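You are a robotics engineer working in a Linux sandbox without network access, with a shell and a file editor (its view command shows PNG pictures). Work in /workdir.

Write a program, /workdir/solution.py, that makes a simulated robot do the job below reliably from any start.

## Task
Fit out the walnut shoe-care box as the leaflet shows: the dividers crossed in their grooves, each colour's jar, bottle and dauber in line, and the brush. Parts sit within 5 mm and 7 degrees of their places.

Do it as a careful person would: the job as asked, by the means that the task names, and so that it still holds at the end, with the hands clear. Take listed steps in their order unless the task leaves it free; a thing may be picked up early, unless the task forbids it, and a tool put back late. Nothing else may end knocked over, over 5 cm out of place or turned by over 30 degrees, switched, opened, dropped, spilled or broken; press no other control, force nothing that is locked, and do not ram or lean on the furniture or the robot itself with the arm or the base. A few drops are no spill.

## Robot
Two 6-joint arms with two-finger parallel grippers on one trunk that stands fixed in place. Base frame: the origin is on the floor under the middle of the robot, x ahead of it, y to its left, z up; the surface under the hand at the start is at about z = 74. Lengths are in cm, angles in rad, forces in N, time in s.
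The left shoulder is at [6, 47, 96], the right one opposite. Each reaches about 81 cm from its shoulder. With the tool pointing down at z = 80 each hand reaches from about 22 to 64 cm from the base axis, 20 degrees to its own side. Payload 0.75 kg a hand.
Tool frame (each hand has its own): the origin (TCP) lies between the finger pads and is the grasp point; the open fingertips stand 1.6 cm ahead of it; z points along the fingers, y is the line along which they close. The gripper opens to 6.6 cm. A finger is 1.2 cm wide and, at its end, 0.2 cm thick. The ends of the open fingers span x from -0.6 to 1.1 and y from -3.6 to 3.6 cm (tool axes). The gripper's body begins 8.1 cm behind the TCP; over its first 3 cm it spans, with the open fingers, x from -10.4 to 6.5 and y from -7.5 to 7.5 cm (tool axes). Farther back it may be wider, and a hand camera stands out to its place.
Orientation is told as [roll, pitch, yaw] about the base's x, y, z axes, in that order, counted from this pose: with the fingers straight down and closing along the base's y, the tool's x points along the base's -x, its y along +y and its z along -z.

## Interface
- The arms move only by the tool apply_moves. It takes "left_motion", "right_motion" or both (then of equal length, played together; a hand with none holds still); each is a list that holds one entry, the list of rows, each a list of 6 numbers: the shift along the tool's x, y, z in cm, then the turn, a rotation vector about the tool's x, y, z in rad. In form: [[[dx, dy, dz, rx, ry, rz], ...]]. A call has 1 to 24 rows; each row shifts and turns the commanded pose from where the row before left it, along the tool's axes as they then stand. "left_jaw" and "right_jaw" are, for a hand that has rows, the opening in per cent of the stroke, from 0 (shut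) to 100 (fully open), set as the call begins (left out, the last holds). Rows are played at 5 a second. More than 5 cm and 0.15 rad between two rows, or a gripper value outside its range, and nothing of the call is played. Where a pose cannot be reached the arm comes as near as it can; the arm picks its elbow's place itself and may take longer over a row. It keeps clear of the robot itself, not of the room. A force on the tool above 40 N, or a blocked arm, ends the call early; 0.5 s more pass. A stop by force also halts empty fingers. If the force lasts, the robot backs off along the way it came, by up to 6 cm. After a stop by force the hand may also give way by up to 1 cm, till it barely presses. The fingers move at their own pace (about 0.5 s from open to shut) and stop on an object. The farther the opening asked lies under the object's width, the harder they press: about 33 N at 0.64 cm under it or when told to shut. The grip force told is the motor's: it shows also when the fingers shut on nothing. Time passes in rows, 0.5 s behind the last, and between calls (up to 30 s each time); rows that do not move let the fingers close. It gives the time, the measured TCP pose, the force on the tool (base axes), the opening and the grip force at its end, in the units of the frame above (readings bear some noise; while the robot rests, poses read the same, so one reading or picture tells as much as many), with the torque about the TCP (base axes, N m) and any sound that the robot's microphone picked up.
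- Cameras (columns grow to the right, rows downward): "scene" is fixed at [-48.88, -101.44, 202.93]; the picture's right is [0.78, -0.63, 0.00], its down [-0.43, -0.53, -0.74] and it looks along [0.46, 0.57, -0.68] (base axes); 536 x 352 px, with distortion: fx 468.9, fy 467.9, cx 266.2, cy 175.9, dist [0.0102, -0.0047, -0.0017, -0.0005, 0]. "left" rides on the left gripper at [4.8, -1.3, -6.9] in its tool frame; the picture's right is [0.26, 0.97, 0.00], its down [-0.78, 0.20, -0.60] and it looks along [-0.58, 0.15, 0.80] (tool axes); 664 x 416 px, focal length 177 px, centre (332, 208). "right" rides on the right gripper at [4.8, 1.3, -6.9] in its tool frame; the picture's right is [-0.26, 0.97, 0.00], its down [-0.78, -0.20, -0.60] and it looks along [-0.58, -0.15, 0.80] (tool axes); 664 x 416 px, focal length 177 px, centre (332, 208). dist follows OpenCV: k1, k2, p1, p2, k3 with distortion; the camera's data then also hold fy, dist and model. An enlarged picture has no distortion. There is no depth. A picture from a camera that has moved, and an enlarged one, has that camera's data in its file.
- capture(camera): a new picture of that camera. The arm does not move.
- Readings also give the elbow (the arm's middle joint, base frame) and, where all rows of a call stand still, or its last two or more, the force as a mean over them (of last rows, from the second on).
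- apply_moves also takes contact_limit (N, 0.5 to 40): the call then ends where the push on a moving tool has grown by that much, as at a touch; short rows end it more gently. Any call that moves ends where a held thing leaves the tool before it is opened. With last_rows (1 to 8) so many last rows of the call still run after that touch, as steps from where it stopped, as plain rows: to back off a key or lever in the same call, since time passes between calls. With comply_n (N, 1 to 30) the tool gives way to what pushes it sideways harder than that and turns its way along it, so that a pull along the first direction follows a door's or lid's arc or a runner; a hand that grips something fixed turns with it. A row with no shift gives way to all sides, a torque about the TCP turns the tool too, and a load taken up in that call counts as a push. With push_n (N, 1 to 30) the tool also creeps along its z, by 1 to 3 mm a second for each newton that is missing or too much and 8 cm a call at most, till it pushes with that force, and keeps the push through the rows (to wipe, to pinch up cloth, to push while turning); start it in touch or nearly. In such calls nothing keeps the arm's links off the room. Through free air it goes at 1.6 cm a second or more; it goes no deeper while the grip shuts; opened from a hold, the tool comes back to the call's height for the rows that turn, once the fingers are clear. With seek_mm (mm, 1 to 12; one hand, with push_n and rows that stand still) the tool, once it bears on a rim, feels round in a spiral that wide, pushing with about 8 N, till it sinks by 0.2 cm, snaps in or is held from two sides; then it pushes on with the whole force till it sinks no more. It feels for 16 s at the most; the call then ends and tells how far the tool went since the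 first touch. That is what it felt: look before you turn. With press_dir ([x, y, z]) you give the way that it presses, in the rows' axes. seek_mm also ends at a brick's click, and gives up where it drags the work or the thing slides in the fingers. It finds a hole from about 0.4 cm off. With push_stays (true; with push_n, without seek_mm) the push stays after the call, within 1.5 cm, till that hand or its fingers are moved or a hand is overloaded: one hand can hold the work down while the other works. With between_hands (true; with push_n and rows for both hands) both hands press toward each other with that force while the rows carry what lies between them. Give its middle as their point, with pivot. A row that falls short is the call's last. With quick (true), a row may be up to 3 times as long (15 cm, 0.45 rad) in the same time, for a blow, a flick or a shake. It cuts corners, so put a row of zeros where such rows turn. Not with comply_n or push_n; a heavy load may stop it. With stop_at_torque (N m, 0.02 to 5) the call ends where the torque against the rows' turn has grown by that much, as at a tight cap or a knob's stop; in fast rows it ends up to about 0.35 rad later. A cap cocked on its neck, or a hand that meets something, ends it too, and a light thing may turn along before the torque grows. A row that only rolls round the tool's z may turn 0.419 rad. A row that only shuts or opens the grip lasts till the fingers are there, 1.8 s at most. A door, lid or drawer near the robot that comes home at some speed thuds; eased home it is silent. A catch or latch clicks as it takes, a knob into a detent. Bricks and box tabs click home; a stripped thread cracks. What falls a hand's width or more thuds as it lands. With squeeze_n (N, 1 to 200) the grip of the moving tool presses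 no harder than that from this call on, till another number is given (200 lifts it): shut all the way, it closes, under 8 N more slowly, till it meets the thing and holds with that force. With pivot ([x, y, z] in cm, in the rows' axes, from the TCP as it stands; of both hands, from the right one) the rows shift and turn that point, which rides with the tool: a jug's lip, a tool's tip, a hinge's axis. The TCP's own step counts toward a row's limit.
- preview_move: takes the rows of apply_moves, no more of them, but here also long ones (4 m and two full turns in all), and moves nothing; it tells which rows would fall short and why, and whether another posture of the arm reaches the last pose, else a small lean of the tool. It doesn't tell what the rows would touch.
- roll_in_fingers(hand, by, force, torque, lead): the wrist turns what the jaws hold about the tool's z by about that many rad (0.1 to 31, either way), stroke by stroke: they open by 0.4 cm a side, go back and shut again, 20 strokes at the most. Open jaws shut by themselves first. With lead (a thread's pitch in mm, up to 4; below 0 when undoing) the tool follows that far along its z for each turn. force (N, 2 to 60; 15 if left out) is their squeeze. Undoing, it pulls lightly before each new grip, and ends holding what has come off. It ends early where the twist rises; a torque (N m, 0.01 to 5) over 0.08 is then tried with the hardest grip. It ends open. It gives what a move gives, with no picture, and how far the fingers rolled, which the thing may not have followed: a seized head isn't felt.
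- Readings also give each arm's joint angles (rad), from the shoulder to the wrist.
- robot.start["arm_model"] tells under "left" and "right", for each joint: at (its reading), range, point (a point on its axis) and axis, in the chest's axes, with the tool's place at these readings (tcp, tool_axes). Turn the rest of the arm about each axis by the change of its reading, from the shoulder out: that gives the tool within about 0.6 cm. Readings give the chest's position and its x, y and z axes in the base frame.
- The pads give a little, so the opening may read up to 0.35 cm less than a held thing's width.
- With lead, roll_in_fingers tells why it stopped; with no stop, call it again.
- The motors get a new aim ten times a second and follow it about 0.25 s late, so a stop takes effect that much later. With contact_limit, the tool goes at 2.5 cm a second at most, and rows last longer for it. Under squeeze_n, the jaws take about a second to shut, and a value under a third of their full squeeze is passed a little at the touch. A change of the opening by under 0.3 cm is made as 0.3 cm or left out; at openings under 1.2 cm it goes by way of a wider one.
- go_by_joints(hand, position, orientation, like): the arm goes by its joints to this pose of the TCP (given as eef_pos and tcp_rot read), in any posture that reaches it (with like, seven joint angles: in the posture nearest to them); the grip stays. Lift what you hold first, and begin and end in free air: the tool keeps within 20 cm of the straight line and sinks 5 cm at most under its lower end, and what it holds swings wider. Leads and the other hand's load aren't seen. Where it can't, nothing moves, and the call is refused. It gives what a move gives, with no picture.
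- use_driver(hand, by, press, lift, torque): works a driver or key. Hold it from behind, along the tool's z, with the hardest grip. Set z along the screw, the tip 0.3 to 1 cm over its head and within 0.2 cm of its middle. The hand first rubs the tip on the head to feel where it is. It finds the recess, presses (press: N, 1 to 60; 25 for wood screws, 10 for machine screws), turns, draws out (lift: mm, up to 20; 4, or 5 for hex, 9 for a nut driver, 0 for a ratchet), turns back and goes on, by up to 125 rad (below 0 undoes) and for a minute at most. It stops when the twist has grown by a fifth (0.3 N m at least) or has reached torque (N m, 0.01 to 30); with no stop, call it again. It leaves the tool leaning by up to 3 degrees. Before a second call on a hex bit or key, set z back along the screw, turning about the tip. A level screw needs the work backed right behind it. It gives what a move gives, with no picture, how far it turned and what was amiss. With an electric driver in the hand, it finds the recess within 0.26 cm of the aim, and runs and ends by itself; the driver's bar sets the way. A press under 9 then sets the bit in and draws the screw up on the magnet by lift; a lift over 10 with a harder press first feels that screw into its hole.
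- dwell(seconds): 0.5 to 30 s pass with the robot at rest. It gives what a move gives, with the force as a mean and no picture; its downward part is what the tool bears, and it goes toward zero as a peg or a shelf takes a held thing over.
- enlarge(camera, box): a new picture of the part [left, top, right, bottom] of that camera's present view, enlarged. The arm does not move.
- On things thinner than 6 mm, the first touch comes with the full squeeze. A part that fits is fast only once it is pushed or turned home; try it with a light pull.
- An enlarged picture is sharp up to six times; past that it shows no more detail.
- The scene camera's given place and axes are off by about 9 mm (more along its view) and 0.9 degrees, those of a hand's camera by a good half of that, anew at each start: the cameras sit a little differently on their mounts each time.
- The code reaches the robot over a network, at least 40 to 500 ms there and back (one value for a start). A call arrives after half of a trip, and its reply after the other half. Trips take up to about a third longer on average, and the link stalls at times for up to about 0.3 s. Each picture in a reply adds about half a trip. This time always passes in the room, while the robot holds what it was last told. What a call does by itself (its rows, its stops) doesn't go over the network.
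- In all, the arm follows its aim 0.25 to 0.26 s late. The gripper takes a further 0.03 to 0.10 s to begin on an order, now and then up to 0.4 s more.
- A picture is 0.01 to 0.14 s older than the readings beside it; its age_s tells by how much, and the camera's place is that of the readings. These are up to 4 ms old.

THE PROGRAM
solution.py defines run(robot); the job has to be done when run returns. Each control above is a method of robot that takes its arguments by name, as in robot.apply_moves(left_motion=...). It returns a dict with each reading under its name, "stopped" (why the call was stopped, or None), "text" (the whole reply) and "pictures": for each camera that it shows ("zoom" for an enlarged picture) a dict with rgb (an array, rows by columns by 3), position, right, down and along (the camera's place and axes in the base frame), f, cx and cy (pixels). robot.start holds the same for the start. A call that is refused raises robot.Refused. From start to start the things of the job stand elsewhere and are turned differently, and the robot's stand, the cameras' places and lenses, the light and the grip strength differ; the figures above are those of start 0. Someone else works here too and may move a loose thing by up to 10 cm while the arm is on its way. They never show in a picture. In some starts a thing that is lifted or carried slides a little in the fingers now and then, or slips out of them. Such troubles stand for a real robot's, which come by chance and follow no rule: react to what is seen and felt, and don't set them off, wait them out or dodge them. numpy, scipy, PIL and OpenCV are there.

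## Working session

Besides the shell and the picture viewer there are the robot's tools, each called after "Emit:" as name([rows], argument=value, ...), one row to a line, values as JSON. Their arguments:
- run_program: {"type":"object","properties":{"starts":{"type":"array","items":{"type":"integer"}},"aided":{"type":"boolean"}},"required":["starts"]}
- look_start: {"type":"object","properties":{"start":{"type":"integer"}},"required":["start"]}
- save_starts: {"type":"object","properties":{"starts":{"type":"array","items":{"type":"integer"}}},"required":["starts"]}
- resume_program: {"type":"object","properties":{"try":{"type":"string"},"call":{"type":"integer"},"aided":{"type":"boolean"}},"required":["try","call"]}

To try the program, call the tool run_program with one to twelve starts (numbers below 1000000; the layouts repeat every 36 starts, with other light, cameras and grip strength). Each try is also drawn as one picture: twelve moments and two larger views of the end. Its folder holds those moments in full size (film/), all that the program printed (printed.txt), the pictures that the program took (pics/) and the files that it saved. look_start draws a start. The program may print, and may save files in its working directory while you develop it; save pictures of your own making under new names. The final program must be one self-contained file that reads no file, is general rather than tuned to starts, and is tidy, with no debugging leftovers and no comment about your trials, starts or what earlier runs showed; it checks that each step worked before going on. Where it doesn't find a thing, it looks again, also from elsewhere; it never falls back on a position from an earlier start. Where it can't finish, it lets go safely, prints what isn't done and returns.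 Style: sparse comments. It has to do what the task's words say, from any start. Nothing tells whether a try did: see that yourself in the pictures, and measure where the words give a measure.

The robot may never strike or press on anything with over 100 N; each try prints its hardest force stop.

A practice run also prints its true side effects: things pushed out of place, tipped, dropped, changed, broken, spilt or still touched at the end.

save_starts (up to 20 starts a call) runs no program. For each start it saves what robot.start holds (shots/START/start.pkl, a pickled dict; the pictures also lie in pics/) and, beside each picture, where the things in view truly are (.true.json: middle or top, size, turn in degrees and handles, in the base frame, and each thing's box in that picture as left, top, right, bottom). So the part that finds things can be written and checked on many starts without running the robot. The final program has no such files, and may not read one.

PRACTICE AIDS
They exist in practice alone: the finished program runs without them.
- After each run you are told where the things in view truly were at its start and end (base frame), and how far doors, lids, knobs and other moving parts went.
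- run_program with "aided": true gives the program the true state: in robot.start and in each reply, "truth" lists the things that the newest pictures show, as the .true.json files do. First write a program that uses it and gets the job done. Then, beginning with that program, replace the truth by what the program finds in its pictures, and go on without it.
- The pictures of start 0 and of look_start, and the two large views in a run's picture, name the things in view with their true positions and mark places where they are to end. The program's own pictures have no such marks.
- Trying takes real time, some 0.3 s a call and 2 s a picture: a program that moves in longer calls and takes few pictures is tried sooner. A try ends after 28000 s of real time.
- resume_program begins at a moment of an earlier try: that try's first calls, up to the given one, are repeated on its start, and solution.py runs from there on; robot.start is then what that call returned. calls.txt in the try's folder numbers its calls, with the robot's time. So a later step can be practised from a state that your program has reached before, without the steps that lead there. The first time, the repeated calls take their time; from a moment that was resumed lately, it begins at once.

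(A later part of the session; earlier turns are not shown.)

```bash
cd /workdir && cat src/f_bench.py
```

```text
# ---------------------------------------------------------------- the bench as the pictures show it

SURVEY = [((33, 8, 100), -10, 10), ((52, 8, 99), -25, 22), ((44, 14, 100), -65, 15),
          ((54, 36, 99), -45, 5), ((44, 30, 99), 15, 12), ((30, 30, 101), 0, 0)]
SEARCHES, DRAGS = 5, 4
STOCK = [LONG] + [SHORT] * 3 + BOTTLES + JARS + DAUBERS + [BRUSH]


class Part:
    """A part's pose is kept in the box's frame while it is in the box, and is None while it is held or lost."""

    def __init__(self, kind):
        self.kind, self.T, self.boxed, self.seat = kind, None, False, None
        self.home, self.last = None, np.array([45.0, 0.0, TABLE])
        self.searches, self.drags = SEARCHES, DRAGS  # how many are left
        self.vain = []  # where it was reached for in vain
        self.ousted = []  # the racks in whose place it lies

    def doubt(self, T, fading):
        away = np.linalg.norm(np.array([self.last] + self.vain) - carry(T, self.kind.middle), axis=1)
        far = 0 if self.home is None else 0.015 * max(away[0] - 30, 0)
        return fading * min(away[0], 25) + far + 0.08 * (away[1:] < 3.5).sum()


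class Bench:
    def __init__(self, robot):
        self.arms = [Arm(robot, hand) for hand in HANDS]
        self.calibration = Calibration(self.arms)
        self.parts, self.racks = [Part(kind) for kind in STOCK], []
        self.ground = self.busy = None
        self.first = []  # the survey's pictures
        self.just_found = False

    @property
    def box(self):
        return self.calibration.box

    def where(self, part):
        return self.box @ part.T if part.boxed else part.T

    def put(self, part, T):
        local = inv(self.box) @ T
        part.boxed = bool((np.abs(carry(local, part.kind.middle)[:2]) < (7.6, 15.05)).all())
        part.T, part.last = local if part.boxed else T, carry(T, part.kind.middle)
        part.home = part.last if part.home is None else part.home

    def things(self, without=None):
        """Shapes and poses of all that is known to stand on the table."""
        parts = [(p.kind.shape, self.where(p)) for p in self.parts if p.T is not None and p is not without]
        return parts + self.racks + ([(BOX, self.box)] if self.calibration.place.any() else [])

    def rack_under(self, part):
        """The rack on which a lying divider rests. If it lies aslant, any rack close by will do."""
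        place = self.where(part)
        X, margin = carry(place, part.kind.balls[:, :3]) * (1, 1, 0) + (TABLE + 0.4) * UP, 1.5 * (abs(place[2, 2]) > 0.12)
        return next((shape for shape, T in self.racks if shape.distance(carry(inv(T), X)).min() < margin), None)

    def review_racks(self, part):
        """A rack counts as pushed away for as long as a divider seems to lie in its place."""
        X, racks = carry(self.where(part), part.kind.balls[:, :3]), self.racks + part.ousted
        self.racks, part.ousted = [], []
        for shape, T in racks:
            gone = part.kind.flat and (shape.distance(carry(inv(T), X)) < -0.1).mean() > 0.25
            (part.ousted if gone else self.racks).append((shape, T))

    def tow(self, rack, shift):
        self.racks = [(shape, shifted(T, shift * (1, 1, 0)) if shape is rack else T) for shape, T in self.racks]

    def room(self, poses, balls, without=None, more=()):
        """For each pose, the balls' least distance from known things, and their depth in what may be a thing."""
        X = carry(poses, balls[:, :3]).reshape(-1, 3)
        radii = np.tile(balls[:, 3], len(X) // len(balls))
        free = X[:, 2] - TABLE
        for shape, T in self.things(without) + list(more):
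            local = carry(inv(T), X)
            near = np.flatnonzero((np.abs(local - shape.centre) < shape.extent + 3 + radii[:, None]).all(1))
            free[near] = np.minimum(free[near], shape.distance(local[near]))
        depth = (self.ground.height(X) if self.ground else 12) + TABLE + radii - X[:, 2]
        return (free - radii).reshape(-1, len(balls)).min(1), np.maximum(depth.reshape(-1, len(balls)).max(1), 0)

    def other(self, arm):
        return self.arms[arm is self.arms[0]]

    def company(self, arm):
        """The other hand and its load, as things."""
        other = self.other(arm)
        return [(GRIPPER, other.tool), (other.held[0].kind.shape, other.load)] if other.held else []

    def travel(self, arm, goal):
        """Takes the arm to the goal's angles, as low over everything as is safe."""
        balls, start = arm.balls, arm.now
        line = arm.true_pose(np.linspace(start, goal, 2 + int(np.abs(goal - start).max() / 0.04)))
        heights, routes = line[:, 2, 3].copy(), []
        apart = np.linalg.norm(line[:, None, :2, 3] - line[[0, -1], :2, 3], axis=2)
        excused = np.maximum(self.room(line[[0, -1]], balls)[1] - 0.4 * apart, 0).max(1)
        for rise in np.arange(0, 22, 1.5):
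            line[:, 2, 3] = np.maximum(heights, min(heights[0], heights[-1]) + rise)
            path = arm.angles(line)[0]
            free, depth = self.room(arm.true_pose(path), balls, more=self.company(arm))
            lack = np.maximum(np.minimum(0.6 + 0.5 * apart.min(1), 3.0 if arm.held else 1.8) - free, 0).max()
            routes.append((30 * lack + 2 * np.maximum(depth - excused, 0).max() + rise, rise, path, line[:, 2, 3] - heights))
            if routes[-1][0] == rise:
                break
        _, _, path, raised = min(routes, key=lambda route: route[:2])
        if raised[0] > 1:
            arm.glide(arm.true_pose(path[0]), 3.0)
        if raised[-1] > 1:
            arm.follow(path[1:])
            arm.glide(arm.true_pose(goal), 3.0)
        else:
            arm.follow(np.vstack([path[1:], goal]))

    def park(self, arm):
        goal = arm.angles(tool_pose((30, 42 * arm.side, 106), -0.2 * arm.side, 0.1))[0]
        if np.abs(arm.now - goal).max() > 0.15:
            self.travel(arm, goal)

    def call(self, arm):
        """Clears the table for this arm."""
        self.busy = self.other(arm)
        self.park(self.busy)
        self.busy = arm

    def shoot(self, arm):
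        return Shot(arm, *arm.capture())

    def vantage(self, arm, target, distance, tried=(), along=None):
        """Angles from which the camera sees the target well, unlike those tried or along a line, and what they cost."""
        radial = heading(target - arm.links.shoulder)
        choices = itertools.product(np.radians(np.arange(-90, 91, 18)), np.radians(np.arange(-10, 51, 12)), (-0.8, 0, 0.8), (0, 5))
        T = np.array([tool_pose(target, radial + a, lean, roll) @ pose((-2.5, 0, -distance - more)) for a, lean, roll, more in choices])
        c, cost = arm.angles(T)[0], arm.strain(T) + 0.1 * (np.linalg.norm(T[:, :3, 3] - target, axis=1) - distance)
        free, depth = self.room(T, gripper_balls(arm.side, OPEN), more=self.company(arm))
        cost += 10 * np.maximum(2.8 - free, 0) + 4 * depth
        eyes = (T @ arm.mount)[:, :3, 3]
        if along is not None:
            cost += 4 * np.maximum(0.6 - np.abs(unit(eyes - target) @ along), 0)
        for shape, where in self.things() + self.company(arm):
            back = inv(where)
            if shape.distance(carry(back, target)[None])[0] > 0.2:
                cost += 1.5 * shape.hides(np.tile(carry(back, target), (len(T), 1)), carry(back, eyes))
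        for other in tried:
            cost += 4 * np.exp(-((c - other) ** 2).sum(1) / 0.8)
        return c[cost.argmin()], cost.min()

    def view(self, target, distance, shots=(), arms=None):
        """A picture of the target from a new side, by the arm that takes it most easily."""
        offers = []
        for arm in arms or self.arms:
            goal, cost = self.vantage(arm, np.array(target), distance, [s.angles for s in shots if s.arm is arm])
            offers.append((cost + (arm is not self.busy) + 99 * bool(arm.held), arm, goal))
        _, arm, goal = min(offers, key=lambda offer: offer[0])
        self.call(arm)
        arm.jaw = arm.jaw if arm.held else OPEN
        self.travel(arm, goal)
        return self.shoot(arm)

    def watch(self, arm, target):
        """A picture by the free hand, which sees from the side how this one holds its part."""
        other = self.other(arm)
        self.travel(other, self.vantage(other, target, 13, along=arm.tool[:3, 1])[0])
        return self.shoot(other)

    def anchor(self, shot):
        """Ties a picture to the box, if it shows it."""
        appears = self.check_box(shot)
        shot.camera = self.box @ inv(appears) @ shot.camera
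        return shot

    def blockers(self, shot, without=None):
        held = shot.arm.held
        own = [(held[0].kind.shape, shot.tool @ inv(held[1]))] if held and held[0] is not without else []
        return self.things(without) + own + self.company(shot.arm)

    def box_share(self, shot):
        return shot.sees(carry(self.box, grid((-7, 0, 7), (-14, -7, 0, 7, 14), [RIM]))).mean()

    def see_box(self, shot):
        """Refines the calibration by a picture. Gives the box's pose as it appears there, and whether the picture speaks against it."""
        if not self.box_share(shot):
            return None, False
        blockers = [(shape, T) for shape, T in self.blockers(shot) if shape is not BOX]
        freedom = self.calibration.freedom(shot)
        found = fit([(shot, BOX, self.box)], freedom, blockers)
        print("   box fit", round(found.score, 2), round(found.weakest, 2), found.count, gap(self.box, found.motion @ self.box).round(3))  # dbg
        if found.weakest < 0.37 or found.count < 40:
            return None, found.count > 40 and found.weakest < (0.33 if found.count > 100 else 0.2)
        appears = inv(shot.camera) @ found.motion @ self.box
        self.calibration.update(shot, freedom, found)
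        return shot.camera @ appears, False

    def check_box(self, shot):
        """The box's pose as a picture shows it, or as it is known where the picture can't tell."""
        appears, denied = self.see_box(shot)
        if denied and not self.just_found:
            raise BoxMoved("the box isn't where it was")
        return self.box if appears is None else appears

    def find_box(self, shots):
        chart = Chart(shots, (10, -46), (86, 44), 0.6)
        self.calibration.put_box(chart.peaks(BOX_PROBES, np.eye(4), np.radians(np.arange(0, 360, 8)), 1)[0][1])
        rough, guesses = self.box, []
        shots = sorted(shots, key=lambda s: -self.box_share(s) / np.linalg.norm(s.eye - rough[:3, 3]) ** 0.5)
        for flip, along in itertools.product((np.eye(4), HALF_TURN), (-3, 3)):
            T = rough @ pose((0, along, 0)) @ flip
            fits = [fit([(s, BOX, T)], loose(rough[:3, 3], (1.5, 2, 1), (0.03, 0.03, 0.08))) for s in shots[:3]]
            guesses.append((np.mean([f.score for f in fits]), max(fits, key=lambda f: f.score).motion @ T))
        self.calibration.put_box(max(guesses, key=lambda guess: guess[0])[1], 1.5)
        return sum(self.see_box(s)[0] is not None for s in shots if self.box_share(s) > 0.3) > 1

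    def plain(self, part, T, shot):
        """The share of a part at T that a picture would show."""
        size = part.kind.size
        X = carry(T, grid(*[(-a / 2.5, a / 2.5) for a in size[:2]], size[2] * np.array([0.4, 1])))
        seen = shot.sees(X)
        for shape, where in self.blockers(shot, part):
            seen &= ~shape.hides(carry(inv(where), X), carry(inv(where), shot.eye))
        return seen.mean()

    def measure(self, part, T, shots, shift=0.4, tilt=0.0):
        """Fits a part, near T, to the pictures that show it best."""
        kind = part.kind
        worth = [self.plain(part, T, shot) ** 2 / np.linalg.norm(shot.eye - T[:3, 3]) for shot in shots]
        best = [shots[k] for n, k in enumerate(np.argsort(worth)[:-5:-1]) if n == 0 or worth[k] > 0.005]
        upright = T[2, 2] > 0.99
        turns = (tilt * (not (kind.flat and upright and tilt < 0.1)), tilt, 0 if kind.round and upright else shift / 8 + tilt)
        freedom = loose(carry(T, kind.middle), (shift, shift, 0.12 + 4 * tilt), turns, turn([0, 0, heading(T[:3, 0])]))
        found = fit([(shot, kind.shape, T) for shot in best], freedom, self.things(part))
        return found.score * min(1, found.count / 25), found.motion @ T

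    def measure_either(self, part, T, shots, shift, tilt):
        """As measure, but a divider that doesn't stand is also tried with its edges swapped, if a picture shows its face."""
        face = part.kind.flat and any(abs(carry(inv(T), shot.eye)[1]) > 4 for shot in shots)
        flips = [np.eye(4)] + [about(part.kind.middle, (np.pi, 0, 0))] * bool(face and T[2, 2] < 0.9)
        return max((self.measure(part, T @ flip, shots, shift, tilt) for flip in flips), key=lambda found: found[0])

    def crowded(self, part, T):
        """Tells whether a known thing is in the way of a part at T, or is so much in line with it as to be taken for it."""
        X = carry(T, part.kind.balls[:, :3])
        holders = (LONG.rack, SHORT.rack) if part.kind.flat else (part.kind.rack,)
        things = [(shape, where, 0.7 * (shape is part.kind.shape), 0.25) for shape, where in self.things(part) if shape not in holders]
        if part.kind.flat and abs(T[2, 1]) < 0.5:
            things += [(other.kind.shape, self.where(other), 1.5, 0.45) for other in self.parts if other.seat and other.kind.flat]
        return any((shape.distance(carry(inv(where), X)) < margin).mean() > share for shape, where, margin, share in things)

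    def sighting(self, part, T, chart, probes, shift, tilt):
        """Fits a part near T and rates it by colours and edges. What stood there in the first pictures is a fixture."""
        kind, likely = part.kind, chart.rate(probes, T)
        score, T = self.measure_either(part, T, chart.views, shift, tilt)
        if score < 0.25 or self.crowded(part, T):
            return 0, T
        sunk = max(TABLE - carry(T, kind.balls[:, :3])[:, 2].min(), 0)
        rating = max(likely, chart.rate(probes, T)) + 1.5 * score - sunk - tilt * kind.flat
        if self.first:
            middle, homes = carry(T, kind.middle), [other.home for other in self.parts if other.kind is kind]
            rating -= 0.03 * max(self.ground.height(middle[None])[0] - kind.size[2] - 1, 0)
            if rating > 0.7 and all(home is not None and np.linalg.norm(middle - home) > 2 for home in homes):
                rating -= 1.5 * max(self.measure(part, T, self.first, 0.15, 0.02)[0] - 0.25, 0)
        return rating, T

    def find(self, part, chart, demand=0.0, fading=0.0):
        """Looks for a part all over a chart. With fading, a sighting counts for less the farther it is from the last."""
        kind, guesses = part.kind, []
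        rests = kind.rests[:1] if part.home is None else kind.rests
        beyond = (np.abs(carry(inv(self.box), chart.floor)[..., :2]) - (7.6, 15.05)).max(-1)
        for rest in rests:
            allowed = beyond < kind.size.max() / 4 if rest.boxed else beyond > 0
            peaks = chart.peaks(rest.probes, rest.T, rest.yaws, 2 if rest.tilt else 14 if kind is SHORT else 5, allowed)
            guesses += [(likely - rest.tilt - part.doubt(T, fading), rest, T) for likely, T in peaks if likely > 0.3 and not self.crowded(part, T)]
        guesses = sorted(guesses, key=lambda guess: -guess[0])[:3 + len(rests) // 2]
        found = [self.sighting(part, T, chart, rest.probes, 0.4 + 2 * rest.tilt, rest.tilt) for _, rest, T in guesses]
        if not found:
            return False
        rating, T = max(found, key=lambda sighting: sighting[0] - part.doubt(sighting[1], fading))
        if len(rests) > 1 and kind.round and rating < kind.sure + 0.3:
            head = kind.size[2] - 1.2
            for tilt, azimuth in grid((0.45, 0.9, 1.35), np.arange(10) * np.pi / 5):
                askew = pose(carry(T, head * UP), turn([0, 0, azimuth]) @ turn([0, tilt, 0])) @ pose(-head * UP)
                found.append(self.sighting(part, askew, chart, kind.bulk, 0.9, 0.2))
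        rating, T = max(((rating - part.doubt(T, fading), T) for rating, T in found), key=lambda sighting: sighting[0])
        print("   find", kind.name, len(rests), round(rating, 2), 0, np.r_[carry(T, kind.middle), T[2, :3]].round(2))  # dbg
        if rating > kind.sure + demand:
            self.put(part, T)
            self.review_racks(part)
        elif not fading:
            part.last = carry(T, kind.middle)
        return part.T is not None

    def locate(self, part):
        """Looks for a part around where it was last, from more and more sides, then all over the table."""
        part.T, part.seat, shots = None, None, []
        demand = (0.2 if part.home is None else 0.45) - 0.06 * (SEARCHES - part.searches)
        part.searches -= 1
        centre = np.r_[part.last[:2], TABLE + 3]
        for reach in (0, 0, 0, 0, 9, 9, 9):
            angle = 2.1 * len(shots)
            shots.append(self.anchor(self.view(centre + reach * np.array([math.cos(angle), math.sin(angle), 0]), 22, shots)))
            chart = Chart(shots, centre[:2] - 21 - reach, centre[:2] + 21 + reach)
            if len(shots) > 2 and self.find(part, chart, demand - 0.075 * len(shots), 0.01):
                return True
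        part.vain += [part.last] if part.home is None else []
        return self.find(part, Chart(shots + self.look_round()))

    def roll_call(self, shot, but=None):
        """Notes as lost the loose parts that a picture should show plainly and doesn't; tells whether all are there."""
        complete = True
        for part in self.parts:
            if part.T is not None and part.seat is None and part is not but:
                T = self.where(part)
                near = np.linalg.norm(carry(T, part.kind.middle) - shot.eye) < 22
                if near and self.plain(part, T, shot) > 0.7 and self.measure(part, T, [shot], 0.3)[0] < 0.12:
                    print("   MISSING", part.kind.name, self.measure(part, T, [shot], 0.3)[0])  # dbg
                    part.T, complete = None, False
        return complete

    def relocate_box(self):
        centre, shots = self.box[:3, 3] + 3 * UP, []
        for _ in range(3):
            shots.append(self.view(centre, 26, shots))
        self.just_found = self.find_box(shots) or self.find_box(self.look_round())
        return self.just_found

    def look_round(self):
        shots = []
        for arm in self.arms:
            if arm.held:
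                continue
            self.call(arm)
            arm.jaw, takes = OPEN, []
            for (x, y, z), azimuth, lean in SURVEY:
                self.travel(arm, arm.angles(tool_pose((x, y * arm.side, z), math.radians(azimuth) * arm.side, math.radians(lean)))[0])
                takes.append(arm.capture())
            if self.ground is None:
                learn_camera(arm, takes)
            shots += [Shot(arm, *take) for take in takes]
        return shots

    def survey(self):
        shots = self.look_round()
        found = self.find_box(shots)
        for arm in self.arms[::-1]:
            near = []
            for offset in ((0, 0, 3), (0, 0, 3), (0, 0, 3), (10, 14 * arm.side, 3)):
                near.append(self.view(self.box[:3, 3] + offset, 20, near, [arm]))
                if self.box_share(near[-1]) > 0.3:
                    found = self.see_box(near[-1])[0] is not None
            shots += near
        if not found and not self.relocate_box():
            return False
        for shot in shots:
            shot.refresh()
        chart = Chart(shots)
        self.ground = Ground(chart, self.box)
        for part in self.parts:
            self.find(part, chart)
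        self.racks = [(p.kind.rack, shifted(p.T, (0, 0, TABLE - p.T[2, 3]))) for p in self.parts if p.T is not None and p.kind.rack]
        self.ground.explain(self.things())
        self.first = shots
        return True
```

```bash
cd /workdir && cat src/e_world.py
```

```text
# ---------------------------------------------------------------- what is where

CONTACT = np.array([PAD, 0, 0.9])
HALF_TURN = planar(0, 0, 0, np.pi)


def ring(radius, z, n=6):
    return [(radius * math.cos(a), radius * math.sin(a), z) for a in np.arange(n) * 2 * np.pi / n]


def grid(*axes):
    return list(itertools.product(*axes))


def stand(*blocks):
    """Blocks on the table, each given by its middle along x and its size."""
    s = Shape()
    s.blocks = [((at - x / 2, -y / 2, 0), (at + x / 2, y / 2, z)) for at, x, y, z in blocks]
    return s


class Rest:
    """A way to lie, with its middle over the origin, and by how much its tilt is unsure."""

    def __init__(self, kind, roll, pitch, height):
        R = turn([0, pitch, 0]) @ turn([roll, 0, 0])
        upright = roll == pitch == 0
        lowest = ((kind.balls[:, :3] - kind.middle) @ R[2] - kind.balls[:, 3]).min()
        self.T = pose((0, 0, height - lowest), R) @ pose(-kind.middle)
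        self.probes = kind.probes if upright else kind.bulk
        self.boxed = height >= FLOOR
        self.tilt = 0.15 if (roll + abs(pitch)) % (np.pi / 2) or height == RIM else 0.0 if upright else 0.04
        self.yaws = [0] if upright and kind.round else np.arange(0, np.pi * (2 - upright), (0.8 if upright else 1.4) / kind.size.max())


class Grips:
    """Grasps that close on one width, as tool poses in the part's frame, and how awkward each is.

    A way is x and z of the spot, the tool's cant about x, its lean, and how far its tips pass the spot.
    Square tells how much it matters that the pads meet the faces squarely."""

    def __init__(self, shape, width, ways, steepest=np.pi, slack=1.7, slant=0.25, square=1.0):
        ways = np.array(ways)
        poses = np.array([pose((x, 0, z), turn([cant, 0, 0])) @ tool_pose((0, 0, 0), 0, lean) @ pose((-PAD, 0, past - TIP))
                          for x, z, cant, lean, past in ways])
        balls = np.vstack([gripper_balls(side, width) for side in (1, -1)])
        clear = (shape.distance(carry(poses, balls[:, :3])) - 1.25 * balls[:, 3])[:, balls[:, 3] > 0.4].min(1) > -0.2
        x, _, cant, lean, _ = ways[clear].T
        skew = np.abs(np.sin(2 * cant))
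        self.width, self.gape, self.poses, self.canted = width, min(OPEN, width + slack), poses[clear], skew > 0.1
        self.slant = slant + square * skew.max() / 2
        self.awkward = 0.04 * x * x + 0.5 * (lean < -0.1) + 3 * (lean > steepest) + square * (3 * self.canted + 2 * skew)


class Kind:
    """A sort of part. Probes are (material, weight, points): inside it, or with a weight below 0 beside it.

    The probes fit a part that stands, the bulk fits it any way up. The grips seat it; the spare ones only pass it on."""

    def __init__(self, name, shape, probes, bulk, size, grips, spare, base=0.0, rack=None, sure=1.3):
        self.name, self.shape, self.probes, self.bulk, self.size = name, shape, probes, bulk, np.array(size)
        self.grips, self.spare, self.rack, self.sure = Grips(shape, *grips), Grips(shape, *spare), rack, sure
        self.round, self.flat = size[0] == size[1], size[1] < 1
        self.middle = np.array([0, 0, size[2] / 2])
        r = size[1] / 2
        self.balls = np.array([(x, 0, z, r) for x in np.linspace(r - size[0] / 2, size[0] / 2 - r, 1 if self.round else 9)
                               for z in np.linspace(r, size[2] - r, 4 if self.round else 2)])
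        self.turns = np.array([planar(0, 0, 0, a) for a in np.arange(0, 2 * np.pi, np.pi / (12 if self.round else 1))])
        tilts = grid([0], (0, 0.5, 1.0, np.pi / 2)) if self.round else grid((0, 0.75, np.pi / 2), (0, -3 / size[0], 3 / size[0]))
        self.rests = [Rest(self, 0, 0, base)] + [Rest(self, roll, pitch, height) for roll, pitch in tilts for height in (0, FLOOR, RIM)]


LEANS = np.radians(np.r_[-64:-40:4, -40:40:8, 40:65:4])
SIDELONG = np.radians([-120, -105, -90, -75, -60, 60, 75, 90, 105, 120])
ACROSS = grid((-np.pi / 2, np.pi / 2), np.radians(np.arange(-40, 41, 10)))
BOX, GRIPPER = box_shape(), gripper_shape()
BOX_PROBES = [("felt", 0.3, grid((-3.5, -1, 1.5), (-5, 0, 5, 10), [1]) + grid((-4, 0, 4), [-11.9], [1])),
              ("walnut", 0.7, grid((-7.1, 5.2, 7.1), np.arange(-8, 15, 3.1), [4]) + grid((-5, -1, 3), (-14.6, -9, 14.6), [4])),
              ("walnut", -0.3, grid((-9.5, 9.5), (-10, 0, 10), [4.5]) + grid((-4, 4), (-17, 17), [4.5]))]


def divider(long):
    half = 11.65 if long else 5.85
    xs = [x for x in np.arange(0.7 - half, half - 0.5, (half - 0.7) / (7 if long else 4)) if not long or abs((x + 2.9) % 5.8 - 2.9) > 0.6]
    ends = (-half - 1, half + 1)
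    probes = [("pine top", 1, grid(xs, [0], [3.4])), ("pine top", -0.8, grid(xs, (-0.9, 0.9), [3.4])), ("pine top", -0.2, grid(ends, [0], [3.4]))]
    bulk = [("pine", 1, grid(xs, [0], (0.7, 2.7))), ("pine", -0.6, grid(xs, [0], (-0.9, 4.3))), ("pine", -0.3, grid(ends, [0], (0.7, 2.7)))]
    grips = 0.6, grid((-8.7, -2.9, 2.9, 8.7) if long else (-2.9, 2.9), [2.75], [0], LEANS, [0.7]), np.pi, 1.7, 0.7
    spots = (-10.8, -9.5, -3.5, 3.5, 9.5, 10.8) if long else (-5.2, -3.5, -1.3, 1.3, 3.5, 5.2)
    ways = [(x + np.sign(lean) / 2, 1.7, cant + more, lean, 0.2 + 1.3 * abs(more) - abs(math.tan(lean)) / 2)
            for x in spots for more in (0, -0.3, 0.3, -0.58, 0.58) for cant, lean in ACROSS if not more or abs(lean) < 0.2]
    spare = 3.4, ways, np.pi, 1.0, 0.72, 0.0
    rack = stand((0, 1.2 * half + 2.8, 4.9, 0.8), (-0.6 * half, 2.5, 2.0, 2.0), (0.6 * half, 2.5, 2.0, 2.0))
    return Kind("long divider" if long else "short divider", divider_shape(long), probes, bulk, (2 * half, 0.6, 3.4), grips, spare, 0.8, rack, 1.2)


def jar(c):
    probes = [(c + " top", 0.7, ring(1.5, 5.3) + ring(0.6, 5.3, 3)), (c + " top", -0.7, ring(3, 5.3)), (c, 0.3, ring(1.2, 3.8))]
    bulk = [(c, 0.8, ring(1.3, 3.8) + ring(1.3, 4.8)), (c, 0.2, ring(1.3, 0.5)), (c, -0.7, ring(3.3, 4.6) + ring(1, 6.7))]
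    grips, spare = (4.1, grid([0], [4.75], [0], LEANS, [0.7])), (4.6, grid([0], [1.3], [0], SIDELONG, [0.7]))
    return Kind(c + " jar", jar_shape(c), probes, bulk, (4.6, 4.6, 5.3), grips, spare)


def bottle(c):
    probes = [("white top", 0.6, ring(0.7, 8.4)), ("white top", -0.6, ring(1.9, 8.4)), (c, 0.6, ring(1.8, 4.8)), (c, -0.3, ring(3.8, 4))]
    bulk = [("white", 0.4, ring(0.5, 7.7)), ("white", -0.3, ring(2.1, 7.7)), (c, 0.7, ring(1.2, 5.0) + ring(1.2, 0.5, 3)), (c, -0.4, ring(3.5, 5))]
    grips, spare = (2.3, grid([0], [7.45], [0], LEANS, [0.7])), (4.5, grid([0], [3.0], [0], SIDELONG, [0.7]))
    return Kind(c + " bottle", bottle_shape(c), probes, bulk, (4.5, 4.5, 8.4), grips, spare, sure=1.25)


def dauber(c):
    m, band = c.replace("black", "dark"), ("brass", 0.3, [(0, 0, 7.7)])
    probes = [(m, 0.7, ring(0.6, 9.6)), (m, 0.4, grid([0], [0], (4.4, 5.2, 6, 6.8))), band, (m, -1, ring(1.7, 5.2) + ring(2, 9.6))]
    bulk = [(m, 0.4, ring(0.5, 9.3)), (m, 0.5, grid([0], [0], np.arange(1, 7))), band, (m, -1, ring(1.6, 2) + ring(1.6, 5) + ring(2.1, 9.3))]
    grips, spare = (2.1, grid([0], [9.3], [0], LEANS, [0.7]), 0.66), (1.1, grid([0], (2.2, 5.4), [0], SIDELONG, [0.5]))
    return Kind(c + " dauber", dauber_shape(c), probes, bulk, (2.2, 2.2, 10.4), grips, spare, 0.6, stand((0, 4.2, 4.2, 3.0)), 1.1)


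def brush():
    xs = np.linspace(-5.2, 5.2, 6)
    beside = grid((-4, 0, 4), (-2.9, 2.9), [4.8]) + grid((-7.4, 7.4), (-0.8, 0.8), [4.8])
    probes = [("beech top", 1, grid(xs, (-1, 1), [4.8])), ("beech top", -0.8, beside)]
    bulk = [("beech", 0.7, grid(xs, (-1, 1), [4.1])), ("black", 0.3, grid(xs, [0], [1.4])), ("beech", -0.6, beside + grid(xs, [0], [6.2]))]
    spots = -2.5, 0, 2.5
    grips = 4.0, grid(spots, [4.25], [0], LEANS, [0.7]) + grid(spots, [3.95], (-0.55, -0.35, 0.35, 0.55), LEANS, [0.7])
    spare = 5.0, [(x, 2.5, cant, lean, 0.7) for x in (-3, 3) for cant, lean in ACROSS]
    return Kind("brush", brush_shape(), probes, bulk, (12.8, 4.0, 5.0), grips, spare)


LONG, SHORT, BRUSH = divider(True), divider(False), brush()
JARS, BOTTLES, DAUBERS = ([make(c) for c in COLOURS] for make in (jar, bottle, dauber))


def finger_hulls(arm, angles, opening):
    return [carry(arm.camera(angles) @ inv(arm.mount), finger_hull(side, opening)) for side in (1, -1)]


class Shot(View):
    """A hand camera's picture, colour-balanced; its pose follows the arm's calibration."""

    def __init__(self, arm, picture, angles, opening):
        super().__init__(picture, arm.camera(angles), finger_hulls(arm, angles, opening))
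        colour = self.table_colour(arm.cast, 0.07)
        if colour is not None:
            arm.level = 0.3 * arm.level + 0.7 * colour.mean()
        self.balance(arm.level * arm.cast * TABLE_COLOUR / TABLE_COLOUR.mean())
        self.arm, self.angles = arm, angles
        self.refresh()

    def refresh(self):
        self.camera, self.tool = self.arm.camera(self.angles), self.arm.true_pose(self.angles)


def learn_camera(arm, takes):
    """Finds the camera's colour cast, and its place beside the fingers, from (picture, angles, opening)."""
    mount = arm.mount
    views = [View(picture, arm.camera(angles), finger_hulls(arm, angles, opening)) for picture, angles, opening in takes]
    colours = [c for c in (view.table_colour(1, 0.3) for view in views) if c is not None] or [TABLE_COLOUR]
    arm.cast = np.median([c / c.mean() for c in colours], 0) * TABLE_COLOUR.mean() / TABLE_COLOUR
    arm.level = np.median([c.mean() for c in colours])
    sights = []
    for picture, _, opening in takes[:5]:
        view = View(picture, mount)
        view.balance(arm.level * arm.cast * TABLE_COLOUR / TABLE_COLOUR.mean())
        sights += [(view, finger_shape(side, opening), np.eye(4)) for side in (1, -1)]
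    tips = np.array([PAD, 0, TIP])
    found = max((fit(sights, loose(tips, (0.4, 0.4, 0.8), 0.009, mount[:3, :3])) for _ in range(3)), key=lambda f: f.score)
    arm.mount = shifted(mount, tips - carry(found.motion, tips)) if found.score > 0.4 else mount


class Calibration:
    """A Kalman filter over both arms' errors and the box's place, fed by every picture of the box."""

    ARM = [0.02, 0.012, 0.012, 0.04, 0.03, 0.04, 0.08, 0.08, 0.1, 0.009, 0.009, 0.009]
    JITTER = np.array([0.5, 0.6, 0.8, 2.0, 2.0, 1.5]) / 1000

    def __init__(self, arms):
        self.arms = arms
        self.place = np.zeros(3)
        self.covariance = np.diag(np.r_[self.ARM, self.ARM, 1, 1, 1] ** 2)

    @property
    def box(self):
        return planar(self.place[0], self.place[1], TABLE, self.place[2])

    def put_box(self, T, shift=1.2, yaw=0.06):
        self.place = np.array([T[0, 3], T[1, 3], heading(T[:3, 0])])
        self.covariance[24:] = self.covariance[:, 24:] = 0
        self.unsettle(shift, yaw)

    def unsettle(self, shift, yaw):
        self.covariance[24:, 24:] += np.diag([shift, shift, yaw]) ** 2

    def expect(self, shot):
        """How the box seems to move in a shot with each unknown, and with the joints' play."""
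        shot.refresh()
        centre, first = shot.tool[:3, 3], 12 * self.arms.index(shot.arm)
        slopes = np.zeros((6, 27))
        for k in range(12):
            D = shot.camera @ inv(shot.arm.camera(shot.angles, shot.arm.error + 1e-4 * np.eye(12)[k]))
            slopes[:, first + k] = np.r_[carry(D, centre) - centre, turn_of(D[:3, :3])] / 1e-4
        slopes[0, 24] = slopes[1, 25] = 1
        slopes[:, 26] = np.r_[np.cross(UP, centre - self.box[:3, 3]), UP]
        play = slopes[:, first:first + 6] * self.JITTER
        return centre, slopes, play @ play.T + np.diag([0.03] * 3 + [0.0015] * 3) ** 2

    def freedom(self, shot):
        centre, slopes, noise = self.expect(shot)
        return Freedom(centre, np.linalg.cholesky(slopes @ self.covariance @ slopes.T + 4 * noise))

    def update(self, shot, freedom, found):
        centre, slopes, noise = self.expect(shot)
        seen = np.r_[carry(found.motion, centre) - centre, turn_of(found.motion[:3, :3])]
        evidence = np.linalg.inv(found.information - 0.999 * np.eye(6))
        S = slopes @ self.covariance @ slopes.T + noise + 6 * freedom.basis @ evidence @ freedom.basis.T
        S = S * max(1, seen @ np.linalg.solve(S, seen) / 16)
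        gain = self.covariance @ slopes.T @ np.linalg.inv(S)
        change = gain @ seen
        self.covariance = self.covariance - gain @ S @ gain.T
        for k, arm in enumerate(self.arms):
            arm.error = arm.error + change[12 * k:12 * k + 12]
        self.place = self.place + change[24:]
        shot.refresh()


class Chart:
    """Several views, laid over level planes, in which parts are sought by their probes."""

    def __init__(self, views, low=(18, -62), high=(86, 62), cell=0.3):
        self.views, self.cell = views, cell
        xs, ys = (np.arange(a, b, cell) for a, b in zip(low, high))
        self.floor = np.stack(np.meshgrid(xs, ys, [TABLE], indexing="ij"), -1)[:, :, 0].astype(np.float32)
        self.steep, self.maps = [np.uint8(view.free * np.maximum(-view.rays()[..., 2], 0) ** 3) for view in views], {}

    def lay(self, view, image, z):
        """A view's image, laid over the level z."""
        plane = np.array([(0, self.cell, 0), (self.cell, 0, 0), self.floor[0, 0] + z * UP - view.eye]).T
        lens = np.array([(view.f, 0, view.centre[0]), (0, view.f, view.centre[1]), (0, 0, 1)])
        flags = cv2.INTER_LINEAR | cv2.WARP_INVERSE_MAP
        return cv2.warpPerspective(image, lens @ view.camera[:3, :3].T @ plane, self.floor.shape[1::-1], flags=flags) / np.float32(255)

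    def layers(self, material, z):
        """From each view, the material's likeness over the level z, and the weight that it has there."""
        for view, steep in zip(self.views, self.steep):
            over = view.eye[2] - TABLE - z
            if over > 2:
                yield self.lay(view, view.likeness(material), z), self.lay(view, steep, z) * np.float32(900 / over ** 2)

    def map(self, material, z):
        z = round(z * 2.5) / 2.5
        if (material, z) not in self.maps:
            total, weights = np.zeros(self.floor.shape[:2], np.float32), 0.03
            for likeness, weight in self.layers(material, z):
                total, weights = total + likeness * weight, weights + weight
            self.maps[material, z] = total / weights
        return self.maps[material, z]

    def rate(self, probes, T):
        total = 0.0
        for material, weight, points in probes:
            for x, y, z in carry(T, points) - self.floor[0, 0]:
                i, j = np.clip(np.rint([x / self.cell, y / self.cell]), 0, np.array(self.floor.shape[:2]) - 1).astype(int)
                total += weight / len(points) * self.map(material, max(z, 0))[i, j] if z > -0.4 else 0
        return total

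    def peaks(self, probes, rest, yaws, count, allowed=True):
        """The likeliest poses of a thing that rests as given, turned by any of the yaws."""
        best, which = np.full(self.floor.shape[:2], -9, np.float32), np.zeros(self.floor.shape[:2])
        rows, cols = best.shape
        for yaw in yaws:
            score = np.zeros_like(best)
            for material, weight, points in probes:
                for x, y, z in carry(planar(0, 0, 0, yaw) @ rest, points):
                    i, j = round(x / self.cell), round(y / self.cell)
                    if z > 0 and abs(i) < rows and abs(j) < cols:
                        part = self.map(material, z)[max(i, 0):rows + min(i, 0), max(j, 0):cols + min(j, 0)]
                        score[max(-i, 0):rows + min(-i, 0), max(-j, 0):cols + min(-j, 0)] += np.float32(weight / len(points)) * part
            which[score > best] = yaw
            best = np.maximum(best, score)
        best = np.where(allowed, best, np.float32(-9))
        cv2.rectangle(best, (0, 0), (cols - 1, rows - 1), -9, int(6 / self.cell))
        found = []
        for _ in range(count):
            i, j = np.unravel_index(best.argmax(), best.shape)
            found.append((float(best[i, j]), planar(*self.floor[i, j], which[i, j]) @ rest))
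            cv2.circle(best, (int(j), int(i)), int(2 / self.cell), -9, -1)
        return found


class Ground:
    """The bare table, and how high the unknown things on it can be: no view passes through them."""

    def __init__(self, chart, box):
        self.floor, self.cell, self.front = chart.floor, chart.cell, None
        self.bare = cv2.distanceTransform((chart.map("table", 0) > 0.6).astype(np.uint8), cv2.DIST_L2, 3) * self.cell
        self.relief, solid = np.zeros(self.bare.shape, np.float32), self.floor[..., 0] > box[0, 3] - 18
        for z in np.arange(0, 17, 1.6):
            solid &= sum((weight > 0.1) * likeness ** 2 for likeness, weight in chart.layers("table", z)) < 0.7
            self.relief[solid] = z + 1.6
        self.relief = cv2.morphologyEx(self.relief, cv2.MORPH_OPEN, np.ones((9, 9)))
        leaflet = (self.floor[..., 0] - box[0, 3] - 19) / 0.55
        self.relief = np.clip(np.maximum(self.relief, leaflet), 0, 28).astype(np.float32)

    def explain(self, things):
        self.front = min(T[0, 3] for _, T in things)
        for shape, T in things:
            X = carry(inv(T), self.floor)
            beyond = (np.abs(X - shape.centre)[..., :2] - shape.extent[:2]).max(-1)
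            self.relief[beyond < 2.5] = 0
            self.bare = np.minimum(self.bare, beyond - 1)
        self.relief = cv2.dilate(self.relief, np.ones((7, 7)))

    def cells(self, X):
        return tuple(np.clip(np.rint((X[:, :2] - self.floor[0, 0, :2]) / self.cell), 0, np.array(self.bare.shape) - 1).astype(int).T)

    def bears(self, poses, balls):
        """Tells for each pose whether bare table lies under the balls, no nearer to its edge than the parts stood."""
        X = carry(poses, balls[:, :3])
        bare = self.bare[self.cells(X.reshape(-1, 3))].reshape(len(poses), -1)
        return ((bare > 0.7 * balls[:, 3]) & (X[..., 0] > self.front - 1)).all(1)

    def height(self, X):
        return self.relief[self.cells(X)]
```

```bash
cd /workdir && cat src/g_plan.py
```

```text
# ---------------------------------------------------------------- planning

LIFT, STAGE = 4.4, 9.0  # how far a part is raised after a pick, and from how far a hand comes to take one over
HANDOVER = 12.0
SPREAD = 5.8  # fingertips this far apart miss a divider's slots


class Seat:
    """A place for a part, in the box's frame if it lies in the box."""

    def __init__(self, kind, T, boxed=True):
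        self.kind, self.T, self.boxed = kind, T, boxed

    def offset(self, T):
        """How far a part's middle lies from its place, and by what angle it is turned out of it."""
        D = inv(self.T) @ T
        angle = math.atan2(np.linalg.norm(D[:2, 2]), D[2, 2])
        if not self.kind.round:
            angle = math.hypot(angle, math.atan2(D[1, 0], abs(D[0, 0])))
        return np.linalg.norm(carry(D, self.kind.middle) - self.kind.middle), angle

    def holds(self, T):
        shift, angle = self.offset(T)
        return shift < (0.42 if self.kind in JARS else 0.37 if self.kind.size[1] > 3 else 0.32) and angle < 0.1


STEPS = [[Seat(LONG, planar(*CROSS, FLOOR, np.pi / 2))],
         [Seat(SHORT, planar(CROSS[0], y, FLOOR, 0)) for y in GROOVES],
         [Seat(kind, pose((JAR_ROW, y, FLOOR))) for kind, y in zip(JARS, COLUMNS)],
         [Seat(kind, pose((BOTTLE_ROW, y, FLOOR))) for kind, y in zip(BOTTLES, COLUMNS)],
         [Seat(kind, pose((HOLE_ROW, y, FLOOR))) for kind, y in zip(DAUBERS, COLUMNS)],
         [Seat(BRUSH, pose((0, BAY, FLOOR)))]]


class Leg:
    """One pick and one placing: the arm, its grasp in the part's frame, and the part's turns at both ends. Or a drag along a route."""

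    def __init__(self, cost=np.inf, part=None, seat=None, arm=None, grips=None, grasp=None, turns=None, route=None):
        self.cost, self.part, self.seat, self.arm, self.grips, self.grasp, self.turns = cost, part, seat, arm, grips, grasp, turns
        self.route, self.relay = route, False


def cheapest(legs):
    return min(legs, key=lambda leg: leg.cost, default=Leg())


def routes(cells, passable):
    """The shortest ways from the middle of a grid to its passable cells, as lists of their numbers, the nearest first."""
    numbers = {cells[k]: k for k in np.flatnonzero(passable)}
    found = [[numbers.pop((0, 0))]] if (0, 0) in numbers else []
    for route in found:
        i, j = cells[route[-1]]
        found += [route + [numbers.pop((i + a, j + b))] for a, b in grid((0, 1, -1), (0, 1, -1)) if (i + a, j + b) in numbers]
    return found


class Planner:
    """Chooses arms and grasps. A part gets to its seat at once, by way of a station, or from hand to hand."""

    def __init__(self, bench):
        self.bench, self.known = bench, {}
        self.failures, self.misses = [], collections.Counter()

    def costs(self, arm, part, T, grips, grasp=None, more=()):
        """The cost of holding the part at T, for each of its turns and grasps."""
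        tools = T @ part.kind.turns[:, None] @ (grips.poses if grasp is None else grasp)
        cost = 0.7 * arm.strain(tools) + 0.3 * arm.strain(shifted(tools, LIFT * UP)) + 1.5 * (1 + tools[..., 2, 2])
        cost[(np.abs(tools[..., 2, 1]) > grips.slant) | (tools[..., 2, 2] > -0.4 + 0.2 * (grasp is not None))] = np.inf
        fair = np.isfinite(cost)
        if fair.any():
            balls = gripper_balls(arm.side, grips.gape)
            body = balls[:, 3] > 1.5
            balls[~body, 3] *= 1 if grips is part.kind.grips else 0.5
            fingers, depth = self.bench.room(tools[fair], balls[~body], part, more)
            rest, deeper = self.bench.room(tools[fair], balls[body], part, more)
            cost[fair] += (8 * np.maximum(0.5 - fingers, 0) ** 2 + 2 * np.maximum(1.5 - rest, 0) ** 2 + 0.15 * np.maximum(depth, deeper)
                           + np.where((fingers < -0.15) | (rest < 0.1), np.inf, 0))
            for hand, tool in self.failures:
                if hand == arm.hand:
                    cost[fair] += 1.5 * np.exp(-((tools[fair] - tool) ** 2 * (20, 20, 20, 1)).sum((1, 2)) / 4)
        return cost

    def options(self, arm, part, T):
        key = arm.hand, id(part), T.tobytes()
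            self.known[key] = self.costs(arm, part, T, part.kind.grips)

    def leg(self, part, source, seat):
        kind, legs = part.kind, []
        for arm in self.bench.arms:
            pick, place = self.options(arm, part, source), self.options(arm, part, self.bench.where(seat))
            cost = pick.min(0) + place.min(0) + kind.grips.awkward + 3 * self.misses[arm, seat]
            g = cost.argmin()
            legs.append(Leg(cost[g], part, seat, arm, kind.grips, kind.grips.poses[g], kind.turns[[pick[:, g].argmin(), place[:, g].argmin()]]))
        return cheapest(legs)

    def lift(self, part, T):
        """The leg that takes up a part at T by a spare grasp, for the other hand."""
        kind, legs = part.kind, []
        for arm in self.bench.arms:
            cost, balls = self.costs(arm, part, T, kind.spare) + kind.spare.awkward + HANDOVER, gripper_balls(arm.side, kind.spare.gape)
            free = self.bench.room(T @ kind.turns[:, None] @ kind.spare.poses, balls[balls[:, 3] > 0.4], part)[0]
            cost += 4 * np.maximum(0.8 - free.reshape(cost.shape), 0) * kind.flat
            t, g = np.unravel_index(cost.argmin(), cost.shape)
            legs.append(Leg(cost[t, g], part, None, arm, kind.spare, kind.spare.poses[g], kind.turns[[t]]))
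        return cheapest(legs)

    def press(self, arm, part, T):
        """The tool's poses that put both fingertips on a lying divider at each of the places T, and their costs."""
        bench, balls = self.bench, gripper_balls(arm.side, SPREAD)
        spots = carry(T, [part.kind.middle])[:, 0] + 0.4 * UP
        ways = grid(heading(T[0, :3, 0]) + np.array([-np.pi / 2, np.pi / 2]), np.arange(-0.4, 0.7, 0.2))
        tools = np.array([tool_pose((0, 0, 0), *way) @ pose((-PAD, 0, -TIP)) for way in ways])
        tools = np.array([shifted(tools, spot) for spot in spots])
        free = bench.room(shifted(tools, UP), balls[balls[:, 3] > 0.4], part)[0].reshape(len(T), -1)
        return tools, arm.strain(tools) + 2 * (1 + tools[..., 2, 2]) + np.where(free < 0.1, np.inf, 2 * np.maximum(1 - free, 0))

    def leeway(self, part, rack, moves):
        """Tells for each move of a lying part, the middle one being none, if it does no harm, and how hemmed in it leaves the part's ends."""
        bench, points = self.bench, carry(self.bench.where(part), part.kind.balls[:, :3])
        towed = [carry(T, grid(*np.linspace(*rack.bounds, 6).T[:2], [0.8])) for shape, T in bench.racks if shape is rack]
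        X, here = carry(moves, np.vstack([points] + towed)), len(moves) // 2
        free = np.array([shape.distance(carry(inv(T), X)) for shape, T in bench.things(part) if shape is not rack])
        risk = bench.ground.height(X.reshape(-1, 3)).reshape(len(X), -1).max(1)
        risk += np.maximum(bench.ground.front - 1 - X[:, :len(points), 0].min(1), 0)
        harmless = (free.min(2) > np.minimum(free[:, [here]].min(2), 0.6) - 0.15).all(0) & (risk <= risk[here])
        ends = np.maximum(free[..., :4].min((0, 2)), free[..., len(points) - 4:len(points)].min((0, 2)))
        return harmless, 2 * np.clip(2.5 - ends, 0, 2.5)

    def drag(self, part):
        """The leg that draws a lying divider to where the fingers get round one of its ends. A rack under it goes along."""
        bench, T = self.bench, self.bench.where(part)
        if not part.kind.flat or part.boxed or abs(T[2, 1]) < 0.5 or not part.drags:
            return None
        cells, rack = grid(range(-16, 17), range(-12, 13)), bench.rack_under(part)
        shifts = carry(planar(0, 0, 0, heading(T[:3, 0])), np.c_[cells, np.zeros(len(cells))])
        moves, here = np.array([pose(shift) for shift in shifts]), len(cells) // 2
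        passable, tight = self.leeway(part, rack, moves)
        least, best = self.lift(part, T).cost + tight[here] * (1 + len(part.vain)) - 4, None
        for arm in bench.arms:
            tools, cost = self.press(arm, part, moves @ T)
            way = (cost[here] + 0.3 * np.median(np.minimum(cost[passable], 10), 0)).argmin()
            for route in routes(cells, passable & np.isfinite(cost[:, way])):
                end = route[-1]
                total = cost[route, way].max() + 0.1 * len(route) + tight[end]
                if len(route) > 2 and tight[end] < 3.5 and total + HANDOVER < least:
                    bench.tow(rack, shifts[end])
                    total += self.lift(part, moves[end] @ T).cost
                    bench.tow(rack, -shifts[end])
                    if total < least:
                        least, best = total, Leg(total, part, arm=arm, route=tools[route, way])
        return best

    def stations(self, part):
        """Free places where the part can wait for another grasp."""
        bench, kind = self.bench, part.kind
        seats = STEPS[4] if kind in DAUBERS else STEPS[2] + STEPS[3] if kind.round else []
        seats = [s for s in seats if not bench.crowded(part, bench.where(s))]
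        if kind in DAUBERS:
            return seats
        yaws = [0] if kind.round else np.arange(6) * np.pi / 6
        spots = np.array([planar(x, y, TABLE, yaw) for x, y, yaw in grid(np.arange(bench.ground.front, 60, 3.0), np.arange(-27, 28, 3.0), yaws)])
        spots = spots[bench.ground.bears(spots, kind.balls) & (bench.room(shifted(spots, 2 * UP), kind.balls, part)[0] > 1.5)]
        reach = np.max([np.linalg.norm(spots[:, :3, 3] - arm.links.shoulder, axis=1) for arm in bench.arms], 0)
        return seats + [Seat(kind, T, False) for T in spots[np.argsort(reach, kind="stable")][:8 if kind.round else 30]]

    def by_way_of(self, part, station, goals):
        """What it costs to stop at a station, and to go on from there."""
        toll = 2.5 if part.kind in JARS + BOTTLES else 4.0
        return toll + cheapest(self.leg(part, self.bench.where(station), seat) for seat in goals).cost

    def plan(self, part, seat, direct=True):
        """The first leg of the easiest way to the seat."""
        source = self.bench.where(part)
        best = self.leg(part, source, seat) if direct else Leg()
        for station in self.stations(part) if best.cost > 4 else ():
            first = self.leg(part, source, station)
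            if station is not seat and first.cost + 2.5 < best.cost:
                first.cost, first.relay = first.cost + self.by_way_of(part, station, [seat]), True
                best = cheapest([best, first])
        return cheapest([best, self.drag(part) or self.lift(part, source)]) if direct and best.cost > HANDOVER else best

    def onward(self, arm, seat):
        """The leg that takes the held part, as it sits in the fingers, to a seat."""
        part, grasp = arm.held
        cost = self.costs(arm, part, self.bench.where(seat), arm.grips, grasp)[:, 0] + 3 * self.misses[arm, seat]
        return Leg(cost.min(), part, seat, arm, arm.grips, grasp, part.kind.turns[[0, cost.argmin()]])

    def meeting_poses(self, giver):
        """Poses of the held part between the arms, with what they cost the giver."""
        bench, (part, grasp) = self.bench, giver.held
        angles = grid(-giver.side * np.radians(np.arange(0, 121, 20)), np.radians(np.arange(0, 91, 15)), np.radians(np.arange(0, 360, 20)))
        tools = np.array([tool_pose((0, 0, 0), *a) for a in angles])
        tools = shifted(tools, -carry(tools @ inv(grasp), [part.kind.middle])[:, 0])
        tools = np.concatenate([shifted(tools, point) for point in grid((32, 40), [0], (TABLE + 15, TABLE + 22))])
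        cost = giver.strain(tools) + giver.strain(backed(tools, 6)) + np.maximum(0.3 + giver.side * tools[:, 1, 2], 0) * 10
        tools, cost = tools[cost < 3], cost[cost < 3]
        free, depth = bench.room(tools, giver.balls)
        return tools @ inv(grasp), cost + 2 * np.maximum(3 - free, 0) + depth + 0.03 * (tools[:, 2, 3] - TABLE)

    def handover(self, giver, grips, onward):
        """The leg in which the other hand takes the held part in the air, given what each of its grasps costs from then on."""
        bench, (part, grasp), taker = self.bench, giver.held, self.bench.other(giver)
        places, base = self.meeting_poses(giver)
        theirs, mine = gripper_balls(giver.side, giver.opening + 1.2), gripper_balls(taker.side, grips.gape)
        points, legs = carry(np.array([grasp, backed(grasp, 3)]), theirs[:, :3]), []
        for g, turned in grid(np.flatnonzero(np.isfinite(onward)), part.kind.turns[::1 + part.kind.round]):
            tool = turned @ grips.poses[g]
            own = carry(np.array([backed(tool, d) for d in (0, 2, 5)]), mine[:, :3])
            space = (np.linalg.norm(own[:, :, None, None] - points, axis=-1) - mine[:, 3, None, None] - theirs[:, 3]).min(axis=(0, 2, 3))
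            tight = 3 * np.maximum(np.where(mine[:, 3] > 1.5, 2.5, 1.2) - space, 0).max() ** 2
            if space.min() > 0.4 and len(places):
                tools = places @ tool
                cost = base + taker.strain(tools) + taker.strain(backed(tools, STAGE)) + np.maximum(0.3 + taker.side * tools[:, 1, 2], 0) * 10
                few = np.argsort(cost)[:6]
                free, depth = bench.room(tools[few], mine)
                cost = cost[few] + 2 * np.maximum(3 - free, 0) + depth + onward[g] + grips.awkward[g] + tight
                legs.append(Leg(cost.min(), part, Seat(part.kind, places[few[cost.argmin()]], False), taker, grips, grips.poses[g], [turned]))
        return cheapest(legs)

    def go_on(self, arm, goals, due):
        """The next leg for a held part. Its goals may be taken now only if they are due."""
        self.known, part, taker = {}, arm.held[0], self.bench.other(arm)
        kind, direct = part.kind, goals if due else []
        stops = [(seat, 0.0) for seat in direct] + [(s, self.by_way_of(part, s, goals)) for s in self.stations(part) if s not in direct]
        best = Leg()
        for seat, later in stops if arm.grips is kind.grips else ():
            leg = self.onward(arm, seat)
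            leg.cost, leg.relay = leg.cost + min(later, 40), seat not in direct
            best = cheapest([best, leg])
        if best.cost > 25 and stops:
            onward = np.min([self.options(taker, part, self.bench.where(seat)).min(0) + later for seat, later in stops], 0)
            best = cheapest([best, self.handover(arm, kind.grips, onward + HANDOVER)])
        return best if best.cost < 60 else self.handover(arm, kind.spare, np.where(kind.spare.canted, np.inf, 0))

    def bars(self, seats, part):
        """Tells whether filling the seats would put a loose part out of the hands' reach."""
        bench, grips = self.bench, part.kind.grips
        if part.T is None or part.seat:
            return False
        coming = [(seat.kind.shape, bench.where(seat)) for seat in seats]
        now, later = (np.min([self.costs(arm, part, bench.where(part), grips, more=more) + grips.awkward for arm in bench.arms])
                      for more in ((), coming))
        return later > now + 2

    def next_leg(self, seats):
        """Among the open seats of a step, those whose parts have to change hands come first."""
        self.known = {}
        brush = self.bench.parts[-1]
        if seats[0].kind in DAUBERS and self.bars(seats, brush):
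            leg = self.plan(brush, STEPS[-1][0], direct=False)
            if np.isfinite(leg.cost):
                return leg
        legs = [self.plan(part, seat) for seat in seats for part in self.bench.parts
                if part.kind is seat.kind and part.T is not None and part.seat is None]
        legs = [leg for leg in legs if np.isfinite(leg.cost)]
        waiting = [leg for leg in legs if leg.part.boxed]
        relays = [leg for leg in legs if leg.relay]
        if seats[0].kind is SHORT or not legs:
            return min(waiting or legs, key=lambda leg: leg.cost, default=None)
        return max(waiting or relays or legs, key=lambda leg: leg.cost)
```

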